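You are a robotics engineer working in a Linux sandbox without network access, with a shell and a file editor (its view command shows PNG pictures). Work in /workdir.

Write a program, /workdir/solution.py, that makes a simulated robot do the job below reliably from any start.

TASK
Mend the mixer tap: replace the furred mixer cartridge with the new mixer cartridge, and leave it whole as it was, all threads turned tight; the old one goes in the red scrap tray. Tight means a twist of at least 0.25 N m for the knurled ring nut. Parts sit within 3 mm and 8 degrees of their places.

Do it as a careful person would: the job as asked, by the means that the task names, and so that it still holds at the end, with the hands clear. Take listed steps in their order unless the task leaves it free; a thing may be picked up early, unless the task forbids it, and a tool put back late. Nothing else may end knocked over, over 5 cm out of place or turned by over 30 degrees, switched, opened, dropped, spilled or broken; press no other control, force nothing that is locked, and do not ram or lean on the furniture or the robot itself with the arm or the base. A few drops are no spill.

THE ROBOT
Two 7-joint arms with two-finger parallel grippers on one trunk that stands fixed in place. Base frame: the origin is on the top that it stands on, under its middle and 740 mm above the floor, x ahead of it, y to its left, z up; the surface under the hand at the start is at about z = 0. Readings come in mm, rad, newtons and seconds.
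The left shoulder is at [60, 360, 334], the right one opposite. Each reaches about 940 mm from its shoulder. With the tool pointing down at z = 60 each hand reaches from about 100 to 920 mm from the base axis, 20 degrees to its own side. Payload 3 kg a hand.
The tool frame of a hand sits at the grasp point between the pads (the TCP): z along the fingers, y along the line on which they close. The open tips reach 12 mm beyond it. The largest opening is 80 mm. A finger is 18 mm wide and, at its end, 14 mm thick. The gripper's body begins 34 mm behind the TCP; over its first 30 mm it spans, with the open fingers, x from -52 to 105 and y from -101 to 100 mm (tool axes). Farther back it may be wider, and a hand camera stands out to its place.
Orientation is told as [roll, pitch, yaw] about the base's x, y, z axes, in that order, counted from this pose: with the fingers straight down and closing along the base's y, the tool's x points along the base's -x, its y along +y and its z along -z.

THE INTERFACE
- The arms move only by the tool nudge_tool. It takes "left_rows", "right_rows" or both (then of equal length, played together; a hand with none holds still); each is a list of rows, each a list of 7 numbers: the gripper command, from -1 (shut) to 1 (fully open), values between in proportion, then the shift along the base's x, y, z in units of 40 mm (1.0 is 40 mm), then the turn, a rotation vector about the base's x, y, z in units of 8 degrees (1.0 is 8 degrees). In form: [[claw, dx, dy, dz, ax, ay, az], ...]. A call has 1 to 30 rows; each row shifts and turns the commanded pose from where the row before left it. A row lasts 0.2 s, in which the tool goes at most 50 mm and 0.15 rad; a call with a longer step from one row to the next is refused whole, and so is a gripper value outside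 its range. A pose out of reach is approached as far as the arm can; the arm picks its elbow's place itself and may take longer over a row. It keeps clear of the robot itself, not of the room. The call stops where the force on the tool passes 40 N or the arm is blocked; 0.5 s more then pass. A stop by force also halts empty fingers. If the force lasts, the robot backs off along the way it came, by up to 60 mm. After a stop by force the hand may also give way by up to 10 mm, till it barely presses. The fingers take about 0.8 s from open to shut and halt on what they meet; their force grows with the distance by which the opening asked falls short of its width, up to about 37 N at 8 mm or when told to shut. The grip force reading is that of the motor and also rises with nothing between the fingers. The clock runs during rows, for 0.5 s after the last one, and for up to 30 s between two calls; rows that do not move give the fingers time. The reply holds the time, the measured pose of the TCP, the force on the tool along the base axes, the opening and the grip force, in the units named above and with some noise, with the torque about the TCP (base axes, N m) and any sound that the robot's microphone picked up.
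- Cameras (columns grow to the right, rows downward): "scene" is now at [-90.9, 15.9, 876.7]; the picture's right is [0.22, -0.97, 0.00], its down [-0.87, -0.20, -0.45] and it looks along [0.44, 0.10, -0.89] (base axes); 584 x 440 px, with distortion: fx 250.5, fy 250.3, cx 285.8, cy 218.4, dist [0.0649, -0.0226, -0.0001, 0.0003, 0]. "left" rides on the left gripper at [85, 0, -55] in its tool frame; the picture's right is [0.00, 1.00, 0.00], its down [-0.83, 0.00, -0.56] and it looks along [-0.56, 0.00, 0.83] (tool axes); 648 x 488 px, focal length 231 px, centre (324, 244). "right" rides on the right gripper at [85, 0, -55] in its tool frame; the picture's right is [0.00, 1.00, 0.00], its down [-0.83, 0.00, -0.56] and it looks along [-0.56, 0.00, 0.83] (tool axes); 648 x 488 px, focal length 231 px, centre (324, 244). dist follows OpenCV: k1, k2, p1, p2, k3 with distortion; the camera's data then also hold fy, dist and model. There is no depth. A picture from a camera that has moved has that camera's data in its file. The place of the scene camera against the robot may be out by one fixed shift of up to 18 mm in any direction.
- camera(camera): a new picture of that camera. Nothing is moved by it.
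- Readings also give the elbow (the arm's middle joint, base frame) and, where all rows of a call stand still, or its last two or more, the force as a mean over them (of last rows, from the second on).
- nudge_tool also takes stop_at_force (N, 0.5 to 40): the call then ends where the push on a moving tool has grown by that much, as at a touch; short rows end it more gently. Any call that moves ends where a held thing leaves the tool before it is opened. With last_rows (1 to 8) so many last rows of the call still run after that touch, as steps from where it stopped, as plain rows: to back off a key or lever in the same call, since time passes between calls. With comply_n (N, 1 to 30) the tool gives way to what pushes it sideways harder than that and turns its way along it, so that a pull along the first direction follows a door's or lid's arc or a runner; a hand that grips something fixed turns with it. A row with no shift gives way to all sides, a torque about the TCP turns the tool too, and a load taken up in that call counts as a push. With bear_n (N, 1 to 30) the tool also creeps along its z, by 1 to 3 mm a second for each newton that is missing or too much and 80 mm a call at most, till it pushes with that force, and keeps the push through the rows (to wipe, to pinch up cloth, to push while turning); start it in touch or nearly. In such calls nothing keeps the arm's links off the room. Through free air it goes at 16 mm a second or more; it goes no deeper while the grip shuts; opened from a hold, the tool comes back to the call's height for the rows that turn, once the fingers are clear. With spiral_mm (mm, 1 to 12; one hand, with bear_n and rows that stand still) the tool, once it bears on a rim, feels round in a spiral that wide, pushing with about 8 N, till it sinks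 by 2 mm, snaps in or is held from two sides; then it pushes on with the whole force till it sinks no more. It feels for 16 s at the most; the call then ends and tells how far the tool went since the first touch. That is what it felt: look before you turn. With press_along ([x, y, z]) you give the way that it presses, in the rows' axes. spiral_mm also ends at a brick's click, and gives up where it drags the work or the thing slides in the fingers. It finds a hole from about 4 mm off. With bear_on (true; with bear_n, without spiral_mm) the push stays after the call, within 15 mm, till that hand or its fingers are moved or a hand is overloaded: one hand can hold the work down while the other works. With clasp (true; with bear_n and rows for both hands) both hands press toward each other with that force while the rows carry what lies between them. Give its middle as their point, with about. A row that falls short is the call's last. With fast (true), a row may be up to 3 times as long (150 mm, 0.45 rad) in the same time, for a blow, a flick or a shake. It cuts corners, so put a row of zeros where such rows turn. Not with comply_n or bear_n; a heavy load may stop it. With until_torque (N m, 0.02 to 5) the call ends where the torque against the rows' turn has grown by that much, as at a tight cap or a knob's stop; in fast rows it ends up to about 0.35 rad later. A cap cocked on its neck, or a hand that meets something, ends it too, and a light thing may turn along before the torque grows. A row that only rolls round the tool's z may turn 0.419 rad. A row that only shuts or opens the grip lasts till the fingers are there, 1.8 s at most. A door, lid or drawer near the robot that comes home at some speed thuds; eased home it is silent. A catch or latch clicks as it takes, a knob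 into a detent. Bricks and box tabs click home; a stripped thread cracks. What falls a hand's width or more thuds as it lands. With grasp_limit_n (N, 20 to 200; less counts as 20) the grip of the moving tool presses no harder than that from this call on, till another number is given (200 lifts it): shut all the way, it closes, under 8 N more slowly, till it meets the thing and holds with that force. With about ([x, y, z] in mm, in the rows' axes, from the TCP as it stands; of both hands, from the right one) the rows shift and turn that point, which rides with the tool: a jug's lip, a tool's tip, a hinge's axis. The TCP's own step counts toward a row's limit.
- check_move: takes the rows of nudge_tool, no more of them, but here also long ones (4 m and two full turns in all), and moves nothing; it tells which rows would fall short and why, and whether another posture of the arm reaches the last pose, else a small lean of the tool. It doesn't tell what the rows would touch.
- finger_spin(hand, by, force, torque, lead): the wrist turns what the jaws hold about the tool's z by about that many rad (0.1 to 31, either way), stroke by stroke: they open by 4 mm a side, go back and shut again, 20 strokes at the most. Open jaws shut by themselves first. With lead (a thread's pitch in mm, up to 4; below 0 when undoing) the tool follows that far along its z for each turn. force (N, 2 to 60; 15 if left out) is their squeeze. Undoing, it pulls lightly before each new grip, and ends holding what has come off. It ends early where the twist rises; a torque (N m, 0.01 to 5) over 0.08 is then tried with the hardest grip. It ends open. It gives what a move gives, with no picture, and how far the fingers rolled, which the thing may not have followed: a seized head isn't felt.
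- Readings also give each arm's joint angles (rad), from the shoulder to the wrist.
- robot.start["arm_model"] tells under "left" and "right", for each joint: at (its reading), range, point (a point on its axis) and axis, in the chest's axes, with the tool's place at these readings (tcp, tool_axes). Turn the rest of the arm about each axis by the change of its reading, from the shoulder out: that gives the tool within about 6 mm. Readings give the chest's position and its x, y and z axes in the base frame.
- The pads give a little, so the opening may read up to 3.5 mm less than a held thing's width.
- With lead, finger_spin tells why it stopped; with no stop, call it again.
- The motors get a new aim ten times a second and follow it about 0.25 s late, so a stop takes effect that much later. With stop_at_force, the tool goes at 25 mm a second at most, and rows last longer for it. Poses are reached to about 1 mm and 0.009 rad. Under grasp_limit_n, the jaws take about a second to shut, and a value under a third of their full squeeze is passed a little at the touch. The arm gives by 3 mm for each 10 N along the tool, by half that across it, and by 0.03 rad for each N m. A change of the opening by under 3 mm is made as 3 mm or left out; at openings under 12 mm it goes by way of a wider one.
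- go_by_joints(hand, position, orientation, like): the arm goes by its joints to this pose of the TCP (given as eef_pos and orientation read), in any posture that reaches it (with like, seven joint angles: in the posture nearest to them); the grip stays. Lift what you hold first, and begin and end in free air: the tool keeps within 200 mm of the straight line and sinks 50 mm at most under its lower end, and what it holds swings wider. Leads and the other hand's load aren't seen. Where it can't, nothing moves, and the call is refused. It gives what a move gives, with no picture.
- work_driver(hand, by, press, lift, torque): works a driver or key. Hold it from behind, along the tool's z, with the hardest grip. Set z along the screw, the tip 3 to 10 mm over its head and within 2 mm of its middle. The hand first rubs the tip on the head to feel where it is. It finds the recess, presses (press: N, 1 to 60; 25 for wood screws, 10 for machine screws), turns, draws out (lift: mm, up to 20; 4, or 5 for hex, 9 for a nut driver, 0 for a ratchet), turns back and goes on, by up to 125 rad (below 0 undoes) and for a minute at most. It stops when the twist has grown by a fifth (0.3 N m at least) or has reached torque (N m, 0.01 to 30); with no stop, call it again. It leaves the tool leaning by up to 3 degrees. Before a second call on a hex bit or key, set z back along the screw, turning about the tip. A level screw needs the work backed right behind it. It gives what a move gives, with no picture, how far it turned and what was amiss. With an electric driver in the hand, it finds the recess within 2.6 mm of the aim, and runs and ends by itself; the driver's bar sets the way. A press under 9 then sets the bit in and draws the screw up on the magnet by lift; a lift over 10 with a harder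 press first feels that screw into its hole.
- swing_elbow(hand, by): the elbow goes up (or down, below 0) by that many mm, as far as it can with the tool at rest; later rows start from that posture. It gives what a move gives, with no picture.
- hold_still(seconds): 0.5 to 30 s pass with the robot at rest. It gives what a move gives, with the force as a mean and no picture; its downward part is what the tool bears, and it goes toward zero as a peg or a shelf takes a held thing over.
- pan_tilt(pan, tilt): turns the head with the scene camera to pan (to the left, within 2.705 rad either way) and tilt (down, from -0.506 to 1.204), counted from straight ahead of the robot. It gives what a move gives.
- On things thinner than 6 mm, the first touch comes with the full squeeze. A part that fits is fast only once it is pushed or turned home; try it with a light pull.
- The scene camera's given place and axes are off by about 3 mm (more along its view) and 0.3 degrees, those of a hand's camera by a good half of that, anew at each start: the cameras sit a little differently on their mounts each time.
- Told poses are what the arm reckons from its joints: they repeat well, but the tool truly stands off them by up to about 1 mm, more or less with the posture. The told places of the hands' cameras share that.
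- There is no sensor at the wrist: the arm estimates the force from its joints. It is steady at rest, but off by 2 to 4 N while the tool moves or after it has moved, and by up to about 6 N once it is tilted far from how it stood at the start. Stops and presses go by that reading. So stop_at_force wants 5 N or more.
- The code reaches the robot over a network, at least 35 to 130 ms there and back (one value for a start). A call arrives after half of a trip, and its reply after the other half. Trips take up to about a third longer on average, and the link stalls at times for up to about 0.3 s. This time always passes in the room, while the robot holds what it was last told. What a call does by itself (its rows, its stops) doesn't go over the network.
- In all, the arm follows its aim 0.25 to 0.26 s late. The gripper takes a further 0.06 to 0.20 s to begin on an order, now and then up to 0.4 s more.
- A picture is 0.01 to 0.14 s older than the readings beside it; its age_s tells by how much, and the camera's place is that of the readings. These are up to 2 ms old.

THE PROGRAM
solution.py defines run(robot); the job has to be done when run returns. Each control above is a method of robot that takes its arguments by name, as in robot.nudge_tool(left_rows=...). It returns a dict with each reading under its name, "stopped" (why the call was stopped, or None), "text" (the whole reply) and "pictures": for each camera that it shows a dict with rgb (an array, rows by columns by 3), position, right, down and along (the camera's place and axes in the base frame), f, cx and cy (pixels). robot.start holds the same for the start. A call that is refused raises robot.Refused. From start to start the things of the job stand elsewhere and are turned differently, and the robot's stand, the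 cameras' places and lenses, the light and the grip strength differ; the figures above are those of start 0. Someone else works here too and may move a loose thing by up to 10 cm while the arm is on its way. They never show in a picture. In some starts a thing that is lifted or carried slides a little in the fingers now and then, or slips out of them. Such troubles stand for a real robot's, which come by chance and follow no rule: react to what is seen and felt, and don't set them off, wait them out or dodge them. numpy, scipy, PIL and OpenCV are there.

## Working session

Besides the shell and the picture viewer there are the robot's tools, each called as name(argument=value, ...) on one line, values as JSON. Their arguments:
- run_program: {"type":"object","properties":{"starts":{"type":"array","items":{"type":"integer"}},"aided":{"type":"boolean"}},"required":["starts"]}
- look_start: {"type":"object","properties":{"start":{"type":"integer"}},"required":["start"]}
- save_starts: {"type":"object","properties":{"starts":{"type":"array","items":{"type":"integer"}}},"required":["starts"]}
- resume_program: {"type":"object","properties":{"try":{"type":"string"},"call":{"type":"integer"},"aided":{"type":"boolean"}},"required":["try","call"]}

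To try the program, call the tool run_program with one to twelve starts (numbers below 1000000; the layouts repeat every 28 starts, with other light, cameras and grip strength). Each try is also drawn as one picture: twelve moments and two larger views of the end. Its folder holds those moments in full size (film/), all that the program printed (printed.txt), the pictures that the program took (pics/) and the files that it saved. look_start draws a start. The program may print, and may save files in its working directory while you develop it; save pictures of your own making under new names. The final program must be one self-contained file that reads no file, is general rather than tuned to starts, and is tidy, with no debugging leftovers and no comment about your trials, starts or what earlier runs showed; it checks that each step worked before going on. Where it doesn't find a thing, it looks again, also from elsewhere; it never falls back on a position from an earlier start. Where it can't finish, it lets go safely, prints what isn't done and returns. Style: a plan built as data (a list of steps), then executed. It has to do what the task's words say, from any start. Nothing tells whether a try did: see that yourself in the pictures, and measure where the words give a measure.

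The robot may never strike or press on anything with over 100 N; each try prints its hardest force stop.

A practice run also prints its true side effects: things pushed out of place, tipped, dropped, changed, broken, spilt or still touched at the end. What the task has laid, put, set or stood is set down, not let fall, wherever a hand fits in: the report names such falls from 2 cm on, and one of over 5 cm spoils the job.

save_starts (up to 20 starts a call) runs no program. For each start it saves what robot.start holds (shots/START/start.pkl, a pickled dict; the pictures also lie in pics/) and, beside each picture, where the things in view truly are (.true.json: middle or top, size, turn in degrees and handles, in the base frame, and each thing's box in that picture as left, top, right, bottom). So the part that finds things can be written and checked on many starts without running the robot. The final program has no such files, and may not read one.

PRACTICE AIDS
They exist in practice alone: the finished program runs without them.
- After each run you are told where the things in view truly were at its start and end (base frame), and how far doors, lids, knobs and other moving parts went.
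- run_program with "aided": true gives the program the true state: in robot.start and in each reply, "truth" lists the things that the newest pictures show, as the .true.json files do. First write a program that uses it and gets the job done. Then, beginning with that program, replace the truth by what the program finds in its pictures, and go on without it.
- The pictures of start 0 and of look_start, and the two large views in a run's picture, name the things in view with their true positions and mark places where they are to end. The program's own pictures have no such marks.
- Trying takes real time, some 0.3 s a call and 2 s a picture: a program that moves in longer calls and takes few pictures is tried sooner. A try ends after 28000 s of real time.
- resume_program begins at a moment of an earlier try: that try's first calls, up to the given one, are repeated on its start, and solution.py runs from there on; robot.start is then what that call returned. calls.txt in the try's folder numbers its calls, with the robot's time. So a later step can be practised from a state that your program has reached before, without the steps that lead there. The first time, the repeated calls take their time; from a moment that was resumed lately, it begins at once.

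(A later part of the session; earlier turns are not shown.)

```bash
cd /workdir && cat src/e_fitter.py
```

```text
# ------------------------------------------------------------------------------- handling

HOVER = 215.0  # the tool's height over the tap
RISE, LIFT = 110.0, 70.0  # how far the tool goes straight up from the table, empty and laden
LEANS = (0, -15, 15, -30, 30, -45, 45)


def grasps(name, leans=LEANS):
    """The ways to take a part from above, as options for a stance."""
    part = THINGS[name]
    holds = [(part.grip_height, side, 0) for side in part.sides]
    if 'cartridge' in name and any(leans):
        holds += [(part.waist[0], side, -20) for side in range(15, 360, 30)]
    return [(hand, grasp(height + abs(lean) / 10, side * DEG, lean * DEG), bonus - abs(lean))
            for hand in HANDS for height, side, bonus in holds for lean in leans]


def open_width(name):
    return min(80.0, THINGS[name].waist[1] + 24)


def symmetries(name):
    """The turns that leave a part as it is, as spots; best is to put it back as it was."""
    count = {'nut': 6, 'shroud': 6, 'ring': 4}.get(name, 1)
    return [(pose(heading=2 * np.pi * k / count), -25 * (k > 0)) for k in range(count)]


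def at_spots(spots, hand, hold):
    """Options for a stance that bring a part, held so, to one of several spots (pose, bonus)."""
    return [(hand, spot @ hold, bonus) for spot, bonus in spots]


def on_tap(place):
    return bool(place[2, 3] > 70)


def heights_of(name, place):
    return carry(place, THINGS[name].edges[:, 0])[:, 2]


def middle_of(name, place):
    return carry(place, np.array([0, 0, THINGS[name].top / 2]))


def grounded(name, place):
    """A part's pose shifted so that it touches the table, with its middle over the origin."""
    return pose(*-middle_of(name, place)[:2], -heights_of(name, place).min()) @ place


def overturned(name):
    return pose(z=THINGS[name].top) @ twisted((0, 0, 0, np.pi, 0, 0))


class Fitter(Bench):
    """Taking parts and putting them down or on."""

    def __init__(self, robot):
        super().__init__(robot)
        self.hand = None  # the hand that works on the tap

    def seat(self, name):
        """Where a part belongs; a square hole has play enough to meet a turned stem halfway."""
        place = self.at['tap'] @ pose(z=THINGS[name].seat)
        if name in ON_STEM:
            place = turned(place, difference(place, self.at[self.mounted[0]])[5] / 2)
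        return place

    def tap_stances(self, place, options, opening=80.0, keep=5):
        options = [option for option in options if option[0] == (self.hand or option[0])]
        rise = HOVER - (place @ options[0][1])[2, 3] if options else 0
        return self.stances(place, options, rise, ('tap', *self.mounted), opening, keep)

    def part_stances(self, name, place, options, keep=5):
        """Stances for a part at a place on the table or on the tap."""
        if on_tap(place):
            return self.tap_stances(place, options, open_width(name), keep)
        return self.stances(place, options, RISE, (name,), open_width(name), keep)

    def hover(self, name, place, stances):
        """Get over a thing and measure it, again if it has been moved.

        `place` and `stances` are functions, since both change with the thing's pose.
        """
        for _ in range(4):
            stance = self.approach(stances(), place())
            view = self.look(stance.hand)
            if self.held:
                self.sight_held(view)
            if self.sight(name, [view]) < 20:
                return stance, view
        raise Failure(f'the {name} does not stay in place')

    def line_up(self, hand, name, target, clear):
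        """Bring the tool exactly over a target (a function), after a last look at a thing."""
        self.move(hand, raised(target(), max(clear, self.tool(hand)[2, 3] - target()[2, 3])))
        if self.feel(hand, target()[2, 3] + clear) > 3:
            raise Failure(f'something is in the way over the {name}')
        view = self.look(hand)
        if self.held:
            self.sight_held(view)
        if self.sight(name, [view], 0) > 6:
            raise Failure(f'the {name} has been moved')
        self.move(hand, raised(target(), clear), 0.4)

    def rise(self, hand, height):
        self.move(hand, raised(self.tool(hand), max(0, height - self.tool(hand)[2, 3])), 4)

    def shut_on(self, hand, name):
        part = THINGS[name]
        self.grip(hand, 0)
        if all(abs(self.width(hand) - width) > 2.5 for width in (part.width, part.waist[1])):
            raise Failure(f'the fingers have missed the {name}')

    def hold(self, hand, name, place):
        """Note that the fingers have a part; they centre it, and square a cartridge's stem up."""
        self.held, self.holder, self.held_width = name, hand, self.width(hand)
        self.in_hand = np.linalg.inv(self.tool(hand)) @ place
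        self.in_hand[1, 3] -= carry(self.in_hand, np.array([0, 0, THINGS[name].waist[0]]))[1]
        if self.held_width < 15:
            self.in_hand = self.in_hand @ pose(heading=wrap(
                np.arctan2(self.in_hand[1, 1], self.in_hand[1, 0]), np.pi / 2))
        self.at.pop(name, None)
        if name in self.mounted:
            self.mounted.remove(name)

    def let_go(self, place):
        name, self.held = self.held, None
        self.at[name] = place
        if on_tap(place):
            self.mounted.append(name)
        self.grip(self.holder, open_width(name))

    def pick_up(self, name, options):
        """Come down on a part, grip it and draw it straight up."""
        def stances():
            return self.part_stances(name, self.at[name], options) or self.stances(
                self.at[name], options, RISE, (name,), open_width(name), margin=NARROW_MARGIN)

        guide = 'tap' if name in self.mounted else name
        stance, _ = self.hover(guide, lambda: self.at[name], stances)
        hand, low = stance.hand, self.aim[2, 3]
        self.opening[hand] = open_width(name)
        self.line_up(hand, guide, lambda: self.at[name] @ stance.hold,
                     heights_of(name, self.at[name]).max() - low + 20)
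        if self.feel(hand, low) > (8 if name in self.astray else 2.5):
            raise Failure(f'the fingers do not get down beside the {name}')
        self.shut_on(hand, name)
        self.hold(hand, name, self.at[name])
        away = low + (40 if guide == 'tap' else 15)
        if all(self.step(hand, (0, 0, away - self.tool(hand)[2, 3]), 4) for _ in range(2)):
            self.let_go(self.tool(hand) @ self.in_hand)
            raise Failure(f'the {name} does not come away')
        self.rise(hand, HOVER if guide == 'tap' else low + LIFT)

    def carried_to(self, spots):
        """Options for a stance that bring the held part to one of several spots."""
        return at_spots(spots, self.holder, np.linalg.inv(self.in_hand))

    def clings(self, name):
        """Look whether a part that has been let go has come up with one of the open pads."""
        hand, aside = self.holder, (self.width(self.holder) - self.held_width) / 2
        starts = [self.at[name]] + [self.tool(hand) @ pose(y=y) @ self.in_hand
                                    for y in (-aside, aside)]
        seen, quality = best_fit([self.look(hand)], THINGS[name].edges, starts,
                                 (2, 2, 2, 0.04, 0.04, 0.08))
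        return quality > LEAST_FIT and seen[2, 3] > self.at[name][2, 3] + 9

    def draw_off(self, hand, name):
        """Lift the open fingers off a part; if it clings to a pad, push it off on the table."""
        low = self.tool(hand)
        for _ in range(6 if stands(self.at[name]) else 0):
            self.move(hand, raised(low, 18))
            if not self.clings(name):
                break
            self.touch_down(hand, low[2, 3])
            self.grip(hand, self.held_width + 8)
            self.press(hand, 28, low[2, 3] - 2)
            self.grip(hand, open_width(name))
        self.rise(hand, low[2, 3] + RISE)

    def set_down(self, place):
        """Lower the held part, with the hand over its place, till it stands; let go and rise."""
        name, hand, target = self.held, self.holder, place @ np.linalg.inv(self.in_hand)
        self.move(hand, raised(target, 30))
        early = self.touch_down(hand, target[2, 3] - 7) - 7
        if not -6 < early < (7 if stands(place) and name not in self.astray else 16):
            raise Failure(f'the {name} does not come to stand where it should')
        self.let_go(place)
        self.draw_off(hand, name)

    def attitude(self):
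        """How the held part can be put down: on the end that is away from the hand.

        Where the hand would then lie too low, the part is tilted and left to tip on to that end.
        """
        place = end = overturned(self.held) if self.in_hand[2, 2] > 0.1 else np.eye(4)
        axis = unit(np.arctan2(*(end[:2, :3] @ self.in_hand[2, :3])[::-1]) + np.pi / 2)
        balls = np.vstack([LINK_BALLS[-1], (0, 0, -TOOL, 105)])
        for tilt in np.arange(8, 90, 4) * DEG:
            centres = carry(place @ np.linalg.inv(self.in_hand), balls[:, :3])
            if (centres[:, 2] - balls[:, 3]).min() > 9:
                break
            place = raised(grounded(self.held, twisted((0, 0, 0, *tilt * axis)) @ end), 4)
        return place

    def free_spots(self, also):
        """Places on the bare table for the held part, best first, each with its stance."""
        name, points = self.held, CELLS[::2, ::2].reshape(-1, 3)
        trays = placed(self.at['scrap tray'], [column(45, 85)])
        trays += placed(self.spares_tray, [block((0, 0, 0), (0, 0, 15), 90)])
        gap = block_gap(self.blocks() + trays, points[:, None] + (0, 0, 15), np.zeros(1))
        room = np.minimum(self.cells(self.bare, points), gap)
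        cost = (np.linalg.norm(points - self.at['tap'][:3, 3], axis=1) / 12 - np.minimum(room, 75)
                + np.maximum(0, 260 - points[:, 0]) / 4)
        balls, tried, found = np.array(THINGS[name].balls), room < 45, []
        turns = [pose(heading=n * 30 * DEG) @ self.attitude() for n in range(12)]
        for k in np.argsort(cost):
            while found and found[-1][0] < cost[k] - 25:
                yield found.pop()[1:]
            if tried[k] or cost[k] > 30:
                continue
            tried |= np.linalg.norm(points - points[k], axis=1) < 45
            place = pose(*points[k])
            spots = [(spot, 0) for spot in turns if (
                self.cells(self.bare, carry(place @ spot, balls[:, :3])) > balls[:, 3] + 15).all()]
            options = self.carried_to(spots)
            for stance in self.stances(place, options, LIFT, (), open_width(name), 3):
                if also(place @ stance.hold @ self.in_hand):
                    total = cost[k] - stance.merit + 15 * (not self.straight_way(stance))
                    found = sorted(found + [(total, place, stance)], key=lambda item: -item[0])
                    break

    def park(self, also=lambda place: True):
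        """Stand the held part on a bare spot of the table."""
        name, hand = self.held, self.holder
        for spot, stance in islice(self.free_spots(also), 6):
            if not self.get_to(stance, spot):
                continue
            place, view = self.aim @ self.in_hand, self.look(hand)
            self.sight_held(view)
            around = carry(spot, np.concatenate([circle(r, 0, 2 * r) for r in range(3, 42, 3)]))
            seen = view.in_sight(around, placed(self.tool(hand), [
                block(ball[:3], (0, 0, 0), ball[3]) for ball in self.load(hand)]))
            if np.mean(seen & (np.abs(view.has('edges', around)) > 0.9)) < 0.03:
                self.set_down(place)
                self.astray.pop(name, None)
                if not stands(place):
                    self.astray[name] = place
                return self.sight(name, [self.look(hand)], 20)
        raise Failure(f'there is no room on the table for the {name}')

    def fitting_grasps(self, name, goal, spots, leans):
        """The ways to take a part with which it can go to one of several spots at its goal."""
        return [(hand, hold, bonus + stance.merit / 2) for hand, hold, bonus in grasps(name, leans)
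                for stance in self.part_stances(name, goal, at_spots(spots, hand, hold), 1)]

    def fetch(self, name, goal, spots):
        """Get a part into a hold in which it can go to its goal, by way of the table if need be."""
        for _ in range(4):
            if self.held and self.part_stances(name, goal, self.carried_to(spots), 1):
                return
            fitting = self.fitting_grasps(name, goal, spots, LEANS[:1])
            if not fitting or not self.held and 'cartridge' in name and not any(
                    way.merit > 0 for way in self.part_stances(name, self.at[name], fitting, 1)):
                fitting += self.fitting_grasps(name, goal, spots, LEANS[1:5])
            if self.held:
                self.park(lambda place: self.part_stances(name, place, fitting, 1))
            direct = self.part_stances(name, self.at[name], fitting, 1)
            self.pick_up(name, fitting if direct else grasps(name))
        raise Failure(f'no arm can bring the {name} where it belongs')

    def press(self, hand, force, lowest=0.0):
        """Push down till a force or a height is reached, giving way to what pushes sideways."""
        for _ in range(25):
            felt = self.force(hand)
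            if felt[2] >= force or self.tool(hand)[2, 3] < lowest:
                return
            down = np.clip((force - felt[2]) / 5, 0.6, 1.5)
            self.step(hand, (*np.clip(0.1 * felt[:2], -0.8, 0.8), -down))

    def height_held(self):
        return (self.tool(self.holder) @ self.in_hand)[2, 3]

    def wriggle(self, hand):
        """Press on a part that rests on a rim, and turn it to and fro till it sinks."""
        resting, askew = self.height_held(), 0
        self.press(hand, 7)
        for angle in (2, 4, 0, -2, -4, 0, 4, 6, 8, 0, -6, -8, 0):
            if self.height_held() < resting - 1.2:
                break
            self.step(hand, (0, 0, 0, 0, 0, (angle - askew) * DEG))
            askew = angle
        if askew and self.held in ON_STEM:  # a square hole binds unless it is turned back
            self.step(hand, (0, 0, 0, 0, 0, -askew * DEG), until_torque=0.25)

    def spiral(self, hand):
        """Let a part that rests on a rim feel round for the way in."""
        self.step(hand, np.zeros(3), bear_n=9, spiral_mm=3)

    def put_on(self, name, home):
        """Bring the held part over the tap, lower it on and push it down to a height."""
        part, hand, spots = THINGS[name], self.holder, symmetries(name)
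        stance, view = self.hover('tap', lambda: self.seat(name), lambda: self.part_stances(
            name, self.seat(name), self.carried_to(spots)))
        self.in_hand = max((self.in_hand @ spot.T for spot, _ in spots),
                           key=lambda in_hand: np.trace(stance.hold @ in_hand))
        if name in ON_STEM:
            self.sight_stem(view)
        self.line_up(hand, 'tap', lambda: self.seat(name) @ np.linalg.inv(self.in_hand),
                     part.mouth - part.seat + 5)
        bottom = self.tool(hand)[2, 3] - self.height_held() + home - 3
        self.touch_down(hand, bottom)
        for coax in (self.wriggle, self.spiral, self.wriggle):
            if self.height_held() > home + 4:
                coax(hand)
                self.touch_down(hand, bottom)
        if self.height_held() < home + 6:
            self.press(hand, part.push)
        if self.height_held() > home + 3:
            raise Failure(f'the {name} does not go on')

    def sits(self, name, home):
        """Look whether a part sits on the tap at its height, and the lever over the spout."""
        self.rise(self.hand, HOVER - 25)
        view = self.look(self.hand)
        self.sight('tap', [view], 0)
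        starts = [raised(self.at[name], up) for up in (0, 6, 12)]
        seen, quality = best_fit([view], THINGS[name].edges, starts, (0.4, 0.4, 4, 0, 0, 0.1))
        self.rise(self.hand, HOVER)
        straight = name != 'lever' or abs(difference(seen, self.at['tap'])[5]) < 4.5 * DEG
        return quality > LEAST_FIT and abs(seen[2, 3] - home) < 3.5 and straight
```

```bash
cd /workdir && cat src/g_job.py src/d_bench.py
```

```text
# ----------------------------------------------------------------------------------- steps

TRAY_SPOTS = [(pose(x, y, TRAY_FLOOR, heading), -abs(x)) for heading in np.arange(8) * np.pi / 4
              for x, y in ((0, 0), (22, 22), (22, -22), (-22, 22), (-22, -22))]
PITCH, THREAD_LENGTH = 1.5, 4.8
TURNING_HEIGHT = 122.0  # the fingers have the nut and the palm is clear of the stem
TIGHT = 0.42  # N m
ATTEMPTS = 8


class Job(Rescuer):
    """The steps of the plan. Each starts from what is already done, so it can be tried again."""

    def survey(self):
        if not self.at:
            up = self.rows('left', (0, 0, 200), 25)
            self.call('nudge_tool', left_rows=up, right_rows=up)
        view = self.overview()
        self.map_table(view)
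        missing = [name for name in ('tap', 'scrap tray', 'new cartridge', 'leaflet')
                   if not self.spot(name, view)]
        self.first_view, self.first_places = view, dict(self.at)
        for view in self.lookouts() if missing else ():
            missing = [name for name in missing if not self.spot(name, view)]
            if not missing:
                break
        if set(missing) - {'leaflet'}:
            raise Failure(f'not to be seen: {", ".join(missing)}')
        self.spares_tray = self.at['new cartridge']
        self.mounted = list(STACK)
        self.at.update({name: self.at['tap'] @ pose(z=THINGS[name].seat) for name in STACK})

    def measure_tap(self):
        """Choose the hand for the tap, and gauge its camera on the tap's plate."""
        lever = THINGS['lever']
        stance, _ = self.hover('tap', lambda: self.at['tap'], lambda: self.tap_stances(
            self.at['tap'], [(hand, grasp(TURNING_HEIGHT, side * DEG), 0)
                             for hand in HANDS for side in range(0, 360, 20)]))
        hand = stance.hand
        views = self.look_round(hand)
        self.move(hand, raised(self.tool(hand), 70))
        views += self.look_round(hand)
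        plate, correction, quality = fit_edges(
            views, THINGS['tap'].edges, self.at['tap'], (5, 5, 0, 0, 0, 0.1), (7, 4, 2, 1.5),
            'green', MOUNT_PLAY)
        places = quarter_turns(plate)  # the lever tells which of these is right
        fits = [fit_edges(views, lever.edges, raised(place, lever.seat),
                          (2, 2, 2, 0.04, 0.04, 0.1))[2] for place in places]
        if quality < LEAST_FIT or max(fits) < LEAST_FIT:
            raise Failure('the tap could not be measured')
        self.put_at('tap', places[np.argmax(fits)])
        self.hand, self.mounts[hand] = hand, self.mounts[hand] @ correction
        self.gauge_head()

    def lay_aside(self, name):
        if name in self.mounted:
            self.unscrew() if name == 'nut' else self.pick_up(name, grasps(name, LEANS[:1]))
        if self.held:
            self.park()

    def scrap(self, name):
        tray = 'scrap tray'
        if self.held or not self.in_tray(name):
            self.fetch(name, self.at[tray], TRAY_SPOTS)
            stance, _ = self.hover(tray, lambda: self.at[tray], lambda: self.part_stances(
                name, self.at[tray], self.carried_to(TRAY_SPOTS)))
            self.set_down(self.at[tray] @ stance.hold @ self.in_hand)
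            self.sight(name, [self.look(stance.hand)], 20)
        if not self.in_tray(name):
            raise Failure(f'the {name} is not in the tray')

    def install(self, name):
        home = THINGS[name].seat + THREAD_LENGTH * (name == 'nut')
        if name == 'new cartridge' and not self.held:
            self.find_lug()
        self.fetch(name, self.seat(name), symmetries(name))
        self.put_on(name, home)
        self.let_go(raised(self.seat(name), home - THINGS[name].seat))
        if not self.sits(name, home):
            raise Failure(f'the {name} does not sit in its place')

    def strokes(self, direction):
        """Grip the nut for one stroke after the other, and yield how long each may be."""
        hand, nut, ignore = self.hand, THINGS['nut'], ('tap', *self.mounted)
        options = [(hand, grasp(TURNING_HEIGHT, side * DEG), 0) for side in range(0, 360, 15)]

        def stances():
            found = self.tap_stances(self.at['tap'], options)
            for stance in found:
                ends, passed = self.sweep(hand, stance.line[0], 64 * DEG, ignore)
                stance.merit += (ends[1] - ends[0]) / DEG
                stance.line = np.vstack([passed, stance.line])
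            return sorted(found, key=lambda stance: -stance.merit)

        stance, _ = self.hover('tap', lambda: self.at['tap'], stances)
        self.opening[hand] = nut.width + 18
        self.line_up(hand, 'tap', lambda: self.at['tap'] @ stance.hold, 22)
        if self.feel(hand, TURNING_HEIGHT) > 2.5:
            raise Failure('the fingers do not get down beside the nut')
        ends = self.sweep(hand, self.joints(hand), 64 * DEG, ignore, self.joints(OTHER[hand]))[0]
        if ends[1] - ends[0] < 30 * DEG:
            raise Failure('there is no room to turn the nut')
        for _ in range(4):
            self.move(hand, self.at['tap'] @ pose(heading=ends[direction < 0]) @ stance.hold, 0.5)
            self.shut_on(hand, 'nut')
            yield ends[1] - ends[0]
            self.grip(hand, nut.width + 18)
        self.move(hand, self.at['tap'] @ stance.hold)
        self.rise(hand, HOVER)

    def turn_nut(self, angle, **options):
        return self.step(self.hand, (0, 0, PITCH * angle / (2 * np.pi), 0, 0, angle), **options)

    def unscrew(self):
        hand, total = self.hand, 0.0
        while total < 12 * np.pi:
            for stroke in self.strokes(1):
                if self.turn_nut(stroke):
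                    raise Failure('the nut does not turn')
                total += stroke
                height = min(self.at['nut'][2, 3] + PITCH * stroke / (2 * np.pi),
                             THINGS['nut'].seat + THREAD_LENGTH)
                self.at['nut'] = self.at['tap'] @ pose(z=height)
                if height > THINGS['nut'].seat + THREAD_LENGTH - 1:
                    in_hand = np.linalg.inv(self.tool(hand)) @ self.at['nut']
                    if self.feel(hand, self.tool(hand)[2, 3] + 10, 8) < 3:
                        self.hold(hand, 'nut', self.tool(hand) @ in_hand)
                        self.step(hand, (0, 0, 35), 4)
                        return self.rise(hand, HOVER)
        raise Failure('the nut does not come off')

    def tighten(self):
        if 'nut' not in self.mounted:
            self.install('nut')
        hand, total = self.hand, 0.0
        while total < 10 * np.pi:
            for stroke in self.strokes(-1):
                self.call('hold_still', seconds=0.5)
                slack, start = self.twist(hand), self.tool(hand)
                if self.turn_nut(16 * DEG - stroke, until_torque=0.3):
                    for _ in range(13):
                        if self.twist(hand) - slack > TIGHT:
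                            break
                        self.turn_nut(-1.2 * DEG)
                    loaded = self.twist(hand)
                    self.grip(hand, THINGS['nut'].width + 18)
                    if loaded - self.twist(hand) > TIGHT - 0.08:
                        self.at['nut'] = self.seat('nut')
                        return self.check_thread()
                total -= difference(start, self.tool(hand))[5]
        raise Failure('the nut does not get tight')

    def check_thread(self):
        """A nut that is tight above its seat has gone on askew: it comes off for a new start."""
        if not self.sits('nut', THINGS['nut'].seat):
            self.unscrew()
            raise Failure('the nut got tight before it was down')

    def withdraw(self):
        for hand in HANDS:
            self.rest(hand)

    def attempt(self, words, action, *arguments):
        """Do a step, putting right what goes wrong and trying again; tell whether it is done."""
        self.missed = []
        for count in range(ATTEMPTS):
            try:
                if count:
                    self.get_clear()
                    if self.held and (self.astray or count % 2 == 0):
                        self.lug_seen &= self.held != 'new cartridge'
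                        self.park()
                    for name in list(self.astray):
                        self.recover(name)
                action(self, *arguments)
                return True
            except (Failure, self.robot.Refused) as trouble:
                print(f'Trying to {words}: {trouble}.')
                self.missed += [self.aim] * (self.aim is not None)
        return False

    def give_up(self):
        """Put down what is held, and take the hands away."""
        put_down = self.park, self.lower_and_open
        for action in (self.get_clear, *put_down, self.get_clear, self.withdraw):
            try:
                if self.held or action not in put_down:
                    action()
            except (Failure, self.robot.Refused) as trouble:
                print(f'While letting go: {trouble}.')


PLAN = [
    ('find the things on the table', Job.survey),
    ('measure the tap', Job.measure_tap),
    ('take the lever off', Job.lay_aside, 'lever'),
    ('take the stop ring off', Job.lay_aside, 'ring'),
    ('take the shroud off', Job.lay_aside, 'shroud'),
    ('unscrew the ring nut', Job.lay_aside, 'nut'),
    ('put the furred cartridge in the scrap tray', Job.scrap, 'old cartridge'),
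    ('find the lug of the new cartridge', Job.find_lug),
    ('put the new cartridge in', Job.install, 'new cartridge'),
    ('put the ring nut on', Job.install, 'nut'),
    ('tighten the ring nut', Job.tighten),
    ('put the shroud on', Job.install, 'shroud'),
    ('put the stop ring on', Job.install, 'ring'),
    ('put the lever on', Job.install, 'lever'),
    ('take the hands away', Job.withdraw),
]


def run(robot):
    job, steps = Job(robot), list(PLAN)
    try:
        while steps and job.attempt(*steps[0]):
            del steps[0]
    finally:
        if steps:
            job.give_up()
            print('Not done:', '; '.join(step[0] for step in steps))
    if not steps:
        print('The tap is mended.')


# ---------------------------------------------------------------------- keeping track of things

CELL = 10.0
CELLS = np.stack(np.meshgrid(np.arange(-500, 900, CELL), np.arange(-750, 750, CELL), 0,
                             indexing='ij'), -1)[:, :, 0]
WHITE_SHELL = np.array([(60.0, y, z) for y in (-360, 360) for z in range(120, 321, 40)])
LOOKOUTS = [('right', pose(620, -150, 480)), ('left', pose(620, 150, 480)),
            ('right', pose(380, -100, 480, np.pi)), ('left', pose(380, 100, 480, np.pi)),
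            ('right', pose(250, -100, 520, -0.5)), ('left', pose(250, 100, 520, 0.5))]
LEAST_LIKENESS, LEAST_FIT = 0.66, 0.35
LEAST_BORDER = 0.25  # the fit of a coloured outline, much of which may be hidden
CAMERA, CAMERA_AXIS = np.array([85.0, 0, -55]), np.array([-0.56, 0, 0.83])  # in the tool's frame
MOUNT_PLAY = (2, 2, 2, 0.004, 0.004, 0.004)


def quarter_turns(tap):
    """The four poses of the tap that leave its square plate where it is."""
    return [tap @ pose(PLATE_MIDDLE, heading=k * np.pi / 2) @ pose(-PLATE_MIDDLE) for k in range(4)]


class Bench(Rig):
    """The rig with its cameras: where things are, and which parts are on the tap."""

    def __init__(self, robot):
        super().__init__(robot)
        self.mounts = {camera: np.eye(4) for camera in ('scene', *HANDS)}
        self.mounted, self.lug_seen = [], False
        self.table_top = self.bare = None  # maps over the CELLS
        self.first_view, self.first_places = None, {}  # what the head saw at the start
        self.spares_tray = None  # where the new cartridge stood then

    def look(self, camera):
        picture = self.robot.camera(camera=camera)['pictures'][camera]
        arms = [block(centre, (0, 0, 0), 0.85 * radius) for hand in HANDS if hand != camera
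                for centres, radii in [arm_balls(hand, self.joints(hand))]
                for centre, radius in zip(centres[0], radii)]
        return View(picture, self.mounts[camera], arms, WHITE_SHELL if camera == 'scene' else None)

    def overview(self):
        """A picture from the head with both arms out of the way."""
        for hand in HANDS + HANDS:
            self.rest(hand)
        self.call('pan_tilt', pan=0.0, tilt=1.204)
        return self.look('scene')

    def lookouts(self):
        """Pictures from the hands, one place high over the table after the other."""
        for hand, place in LOOKOUTS:
            options = [(hand, grasp(0, side * DEG), -abs(side) / 2) for side in (0, -30, 30)]
            try:
                self.approach(self.stances(place, options, 20), place)
            except Failure:
                continue
            yield self.look(hand)

    def map_table(self, view):
        """Note the table's outline, beyond which tall things may stand, and where it is bare."""
        bare = (view.has('table', CELLS) > 0.7) & view.in_sight(CELLS, view.arms)
        bare = cv2.medianBlur(bare.astype(np.uint8), 3)
        bare = cv2.morphologyEx(bare, cv2.MORPH_OPEN, np.ones((5, 5)))
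        patches = cv2.connectedComponents(bare)[1]
        bare &= np.isin(patches, patches[np.linalg.norm(CELLS, axis=-1) < 750])
        bare &= np.bincount(patches.ravel())[patches] > 150
        if not bare.any():
            raise Failure('the table is not to be seen')
        hull = cv2.fillConvexPoly(np.zeros_like(bare), cv2.convexHull(cv2.findNonZero(bare)), 1)
        self.table_top = cv2.dilate(hull, np.ones((9, 9)))
        self.bare = cv2.distanceTransform(bare, cv2.DIST_L2, 5) * CELL
        middle, size, angle = cv2.minAreaRect(CELLS[bare > 0, :2].astype(np.float32))
        beyond = [block(unit(k * np.pi / 2) * (size[k % 2] / 2 + 1075), (1000, 1000, UNSEEN_HEIGHT))
                  for k in range(4)]
        self.clutter = placed(pose(*middle, 0, angle * DEG),
                              [block((0, 0, 0), (2000, 2000, CLUTTER_HEIGHT)), *beyond])

    @staticmethod
    def cells(table, points):
        index = np.rint((points[:, :2] - CELLS[0, 0, :2]) / CELL).astype(int)
        return table[tuple(np.clip(index, 0, np.array(table.shape) - 1).T)]

    def spot(self, name, view):
        """Look for a thing all over the table; tell whether it was found."""
        thing = THINGS[name]
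        height, sweep = (TRAY_FLOOR, 0) if isinstance(thing, Part) else (0, thing.period / 2)
        place, score = search([view], thing, pose(200, 0, height), 640, sweep,
                              allowed=lambda points: self.cells(self.table_top, points) > 0)
        if score > LEAST_LIKENESS:
            self.put_at(name, place)
        return score > LEAST_LIKENESS

    def gauge_head(self):
        """Correct what the head camera has told by how far it was out about the tap's plate."""
        view, told = self.first_view, self.first_places
        if 'tap' not in told:
            return
        shift = pose(*((self.at['tap'] - told['tap']) @ pose(PLATE_MIDDLE))[:2, 3])
        if apart(shift, pose()) < 30:
            self.mounts['scene'] = np.linalg.inv(view.told) @ shift @ view.frame
            view.frame = shift @ view.frame
            self.map_table(view)
            self.at.update({name: shift @ place for name, place in told.items() if name != 'tap'})

    def put_at(self, name, place):
        """Note a thing's pose; the tap takes its parts along."""
        if name == 'tap':
            for part in self.mounted:
                self.at[part] = place @ np.linalg.inv(self.at['tap']) @ self.at[part]
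        self.at[name] = place

    def sight(self, name, views, extent=130):
        """Measure a thing anew from a hand's pictures; tell how far it was from where it should be.

        A fallen part is left alone: one picture does not tell how it lies.
        """
        if name in self.astray:
            return 0.0
        thing, believed = THINGS[name], self.at[name]
        starts, reaches = [believed], (7, 4, 2, 1.5)
        if extent:
            place = search(views, thing, believed, extent, thing.period / 2, not thing.colour)[0]
            starts.append(min(quarter_turns(place) if name == 'tap' else [place],
                              key=lambda start: abs(difference(believed, start)[5])))
            reaches = (16,) * bool(thing.colour) + reaches
        if name == 'lever':
            starts += [turned(starts[-1], turn * DEG) for turn in (-4, 4)]
        freedom = (5, 5, 0, 0, 0, 0.15 * (thing.period > 0))
        place, quality = best_fit(views, thing.edges, starts, freedom, reaches, thing.colour)
        if quality < (LEAST_BORDER if thing.colour else LEAST_FIT):
            if extent:
                self.astray[name] = believed
            raise Failure(f'the {name} is not to be seen')
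        self.put_at(name, place)
        moved = max(apart(place, believed), 30 * abs(difference(believed, place)[5]))
        if name == 'new cartridge' and self.lug_seen and moved > 10:
            self.lug_seen = False
            raise Failure(f'the {name} has been moved')
        return moved

    def sight_held(self, view):
        """Measure how the held part sits in the fingers; it may have slid down or sagged."""
        part, tool, lever = THINGS[self.held], self.tool(self.holder), self.held == 'lever'
        starts = [raised(tool @ self.in_hand, -slide) @ pose(heading=turn * DEG)
                  for slide in (0, 4, 8, 12) for turn in (0, -4, 4)[:1 + 2 * lever]]
        freedom = (1.5, 1.5, 3, 0.04 * lever, 0.04 * lever, 0.08 * (self.held in ON_STEM))
        place, quality = best_fit([view], part.edges, starts, freedom, (6, 4, 2, 1.5))
        if quality > LEAST_FIT:
            self.in_hand = np.linalg.inv(tool) @ place

    def sight_stem(self, view):
        """Measure how the cartridge's stem is turned in the tap."""
        name = self.mounted[0]
        place, _, quality = fit_edges([view], np.concatenate(STEM_EDGES), self.at[name],
                                      (1, 1, 1, 0, 0, 0.08), (3, 2, 1.5))
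        if quality > LEAST_FIT:
            self.at[name] = self.at[name] @ pose(
                heading=heading_of(place) - heading_of(self.at[name]))

    def look_round(self, hand, limit=56 * DEG):
        """Pictures with the hand turned about the upright as far as it goes, either way."""
        start = self.tool(hand)
        ends = self.sweep(hand, self.joints(hand), limit, (), self.joints(OTHER[hand]))[0]
        views = []
        for angle in (*ends, 0):
            self.move(hand, turned(start, angle))
            views.append(self.look(hand))
        return views

    def view_from(self, place, worth):
        """Take a picture of a place with a hand's camera, from a point that `worth` rates high."""
        options = []
        for azimuth, (out, up), aside, lean in product(
                np.arange(12) * 30 * DEG, ((100, 190), (160, 180)), (0, -40, 40), (0, -25, 25)):
            eye = out * unit(azimuth) + (0, 0, up)
            hold = grasp(0, azimuth + aside * DEG, lean * DEG)
            hold[:3, 3] = eye - hold[:3, :3] @ CAMERA
            aim = hold[:3, :3] @ CAMERA_AXIS @ ((0, 0, 30) - eye) / np.linalg.norm(eye - (0, 0, 30))
            if aim > 0.88 and hold[2, 3] > 110 and (bonus := worth(eye)) > 0:
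                options += [(hand, hold, bonus + 100 * (aim - 1) - abs(lean) / 2) for hand in HANDS]
        return self.look(self.approach(self.stances(place, options, 10), place).hand)

    def find_lug(self):
        """Look at the new cartridge from several sides, till its lug is known to be in front."""
        if self.lug_seen:
            return
        name, views, signs = 'new cartridge', [], np.full(4, np.nan)
        sides = [pose(heading=quarter * np.pi / 2) for quarter in range(4)]

        def faces(side, eye, least):
            ray = carry(np.linalg.inv(side), eye) - LUG_ROOT.mean(0)
            return ray[0] > least * np.linalg.norm(ray)

        for _ in range(5):
            unsure = [side for side, sign in zip(sides, signs) if not sign < 0.25]
            views.append(self.view_from(
                self.at[name], lambda eye: 30 * sum(faces(side, eye, 0.28) for side in unsure)))
            if self.sight(name, views[-1:]) > 10:
                del views[:-1]
            for k, place in enumerate(self.at[name] @ sides):
                seen = [view.has('no blue', carry(place, LUG_ROOT)).mean() for view in views
                        if faces(place, view.frame[:3, 3], 0.2)]
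                signs[k] = np.mean(seen) if seen else np.nan
            blank = signs < 0.25
            if np.sum(signs > 0.65) == 1 or blank.sum() == 3:
                self.at[name] = self.at[name] @ sides[np.argmax(np.nan_to_num(signs, nan=0.5))]
                self.lug_seen = True
                return
        raise Failure('the lug of the new cartridge is not to be seen')
```

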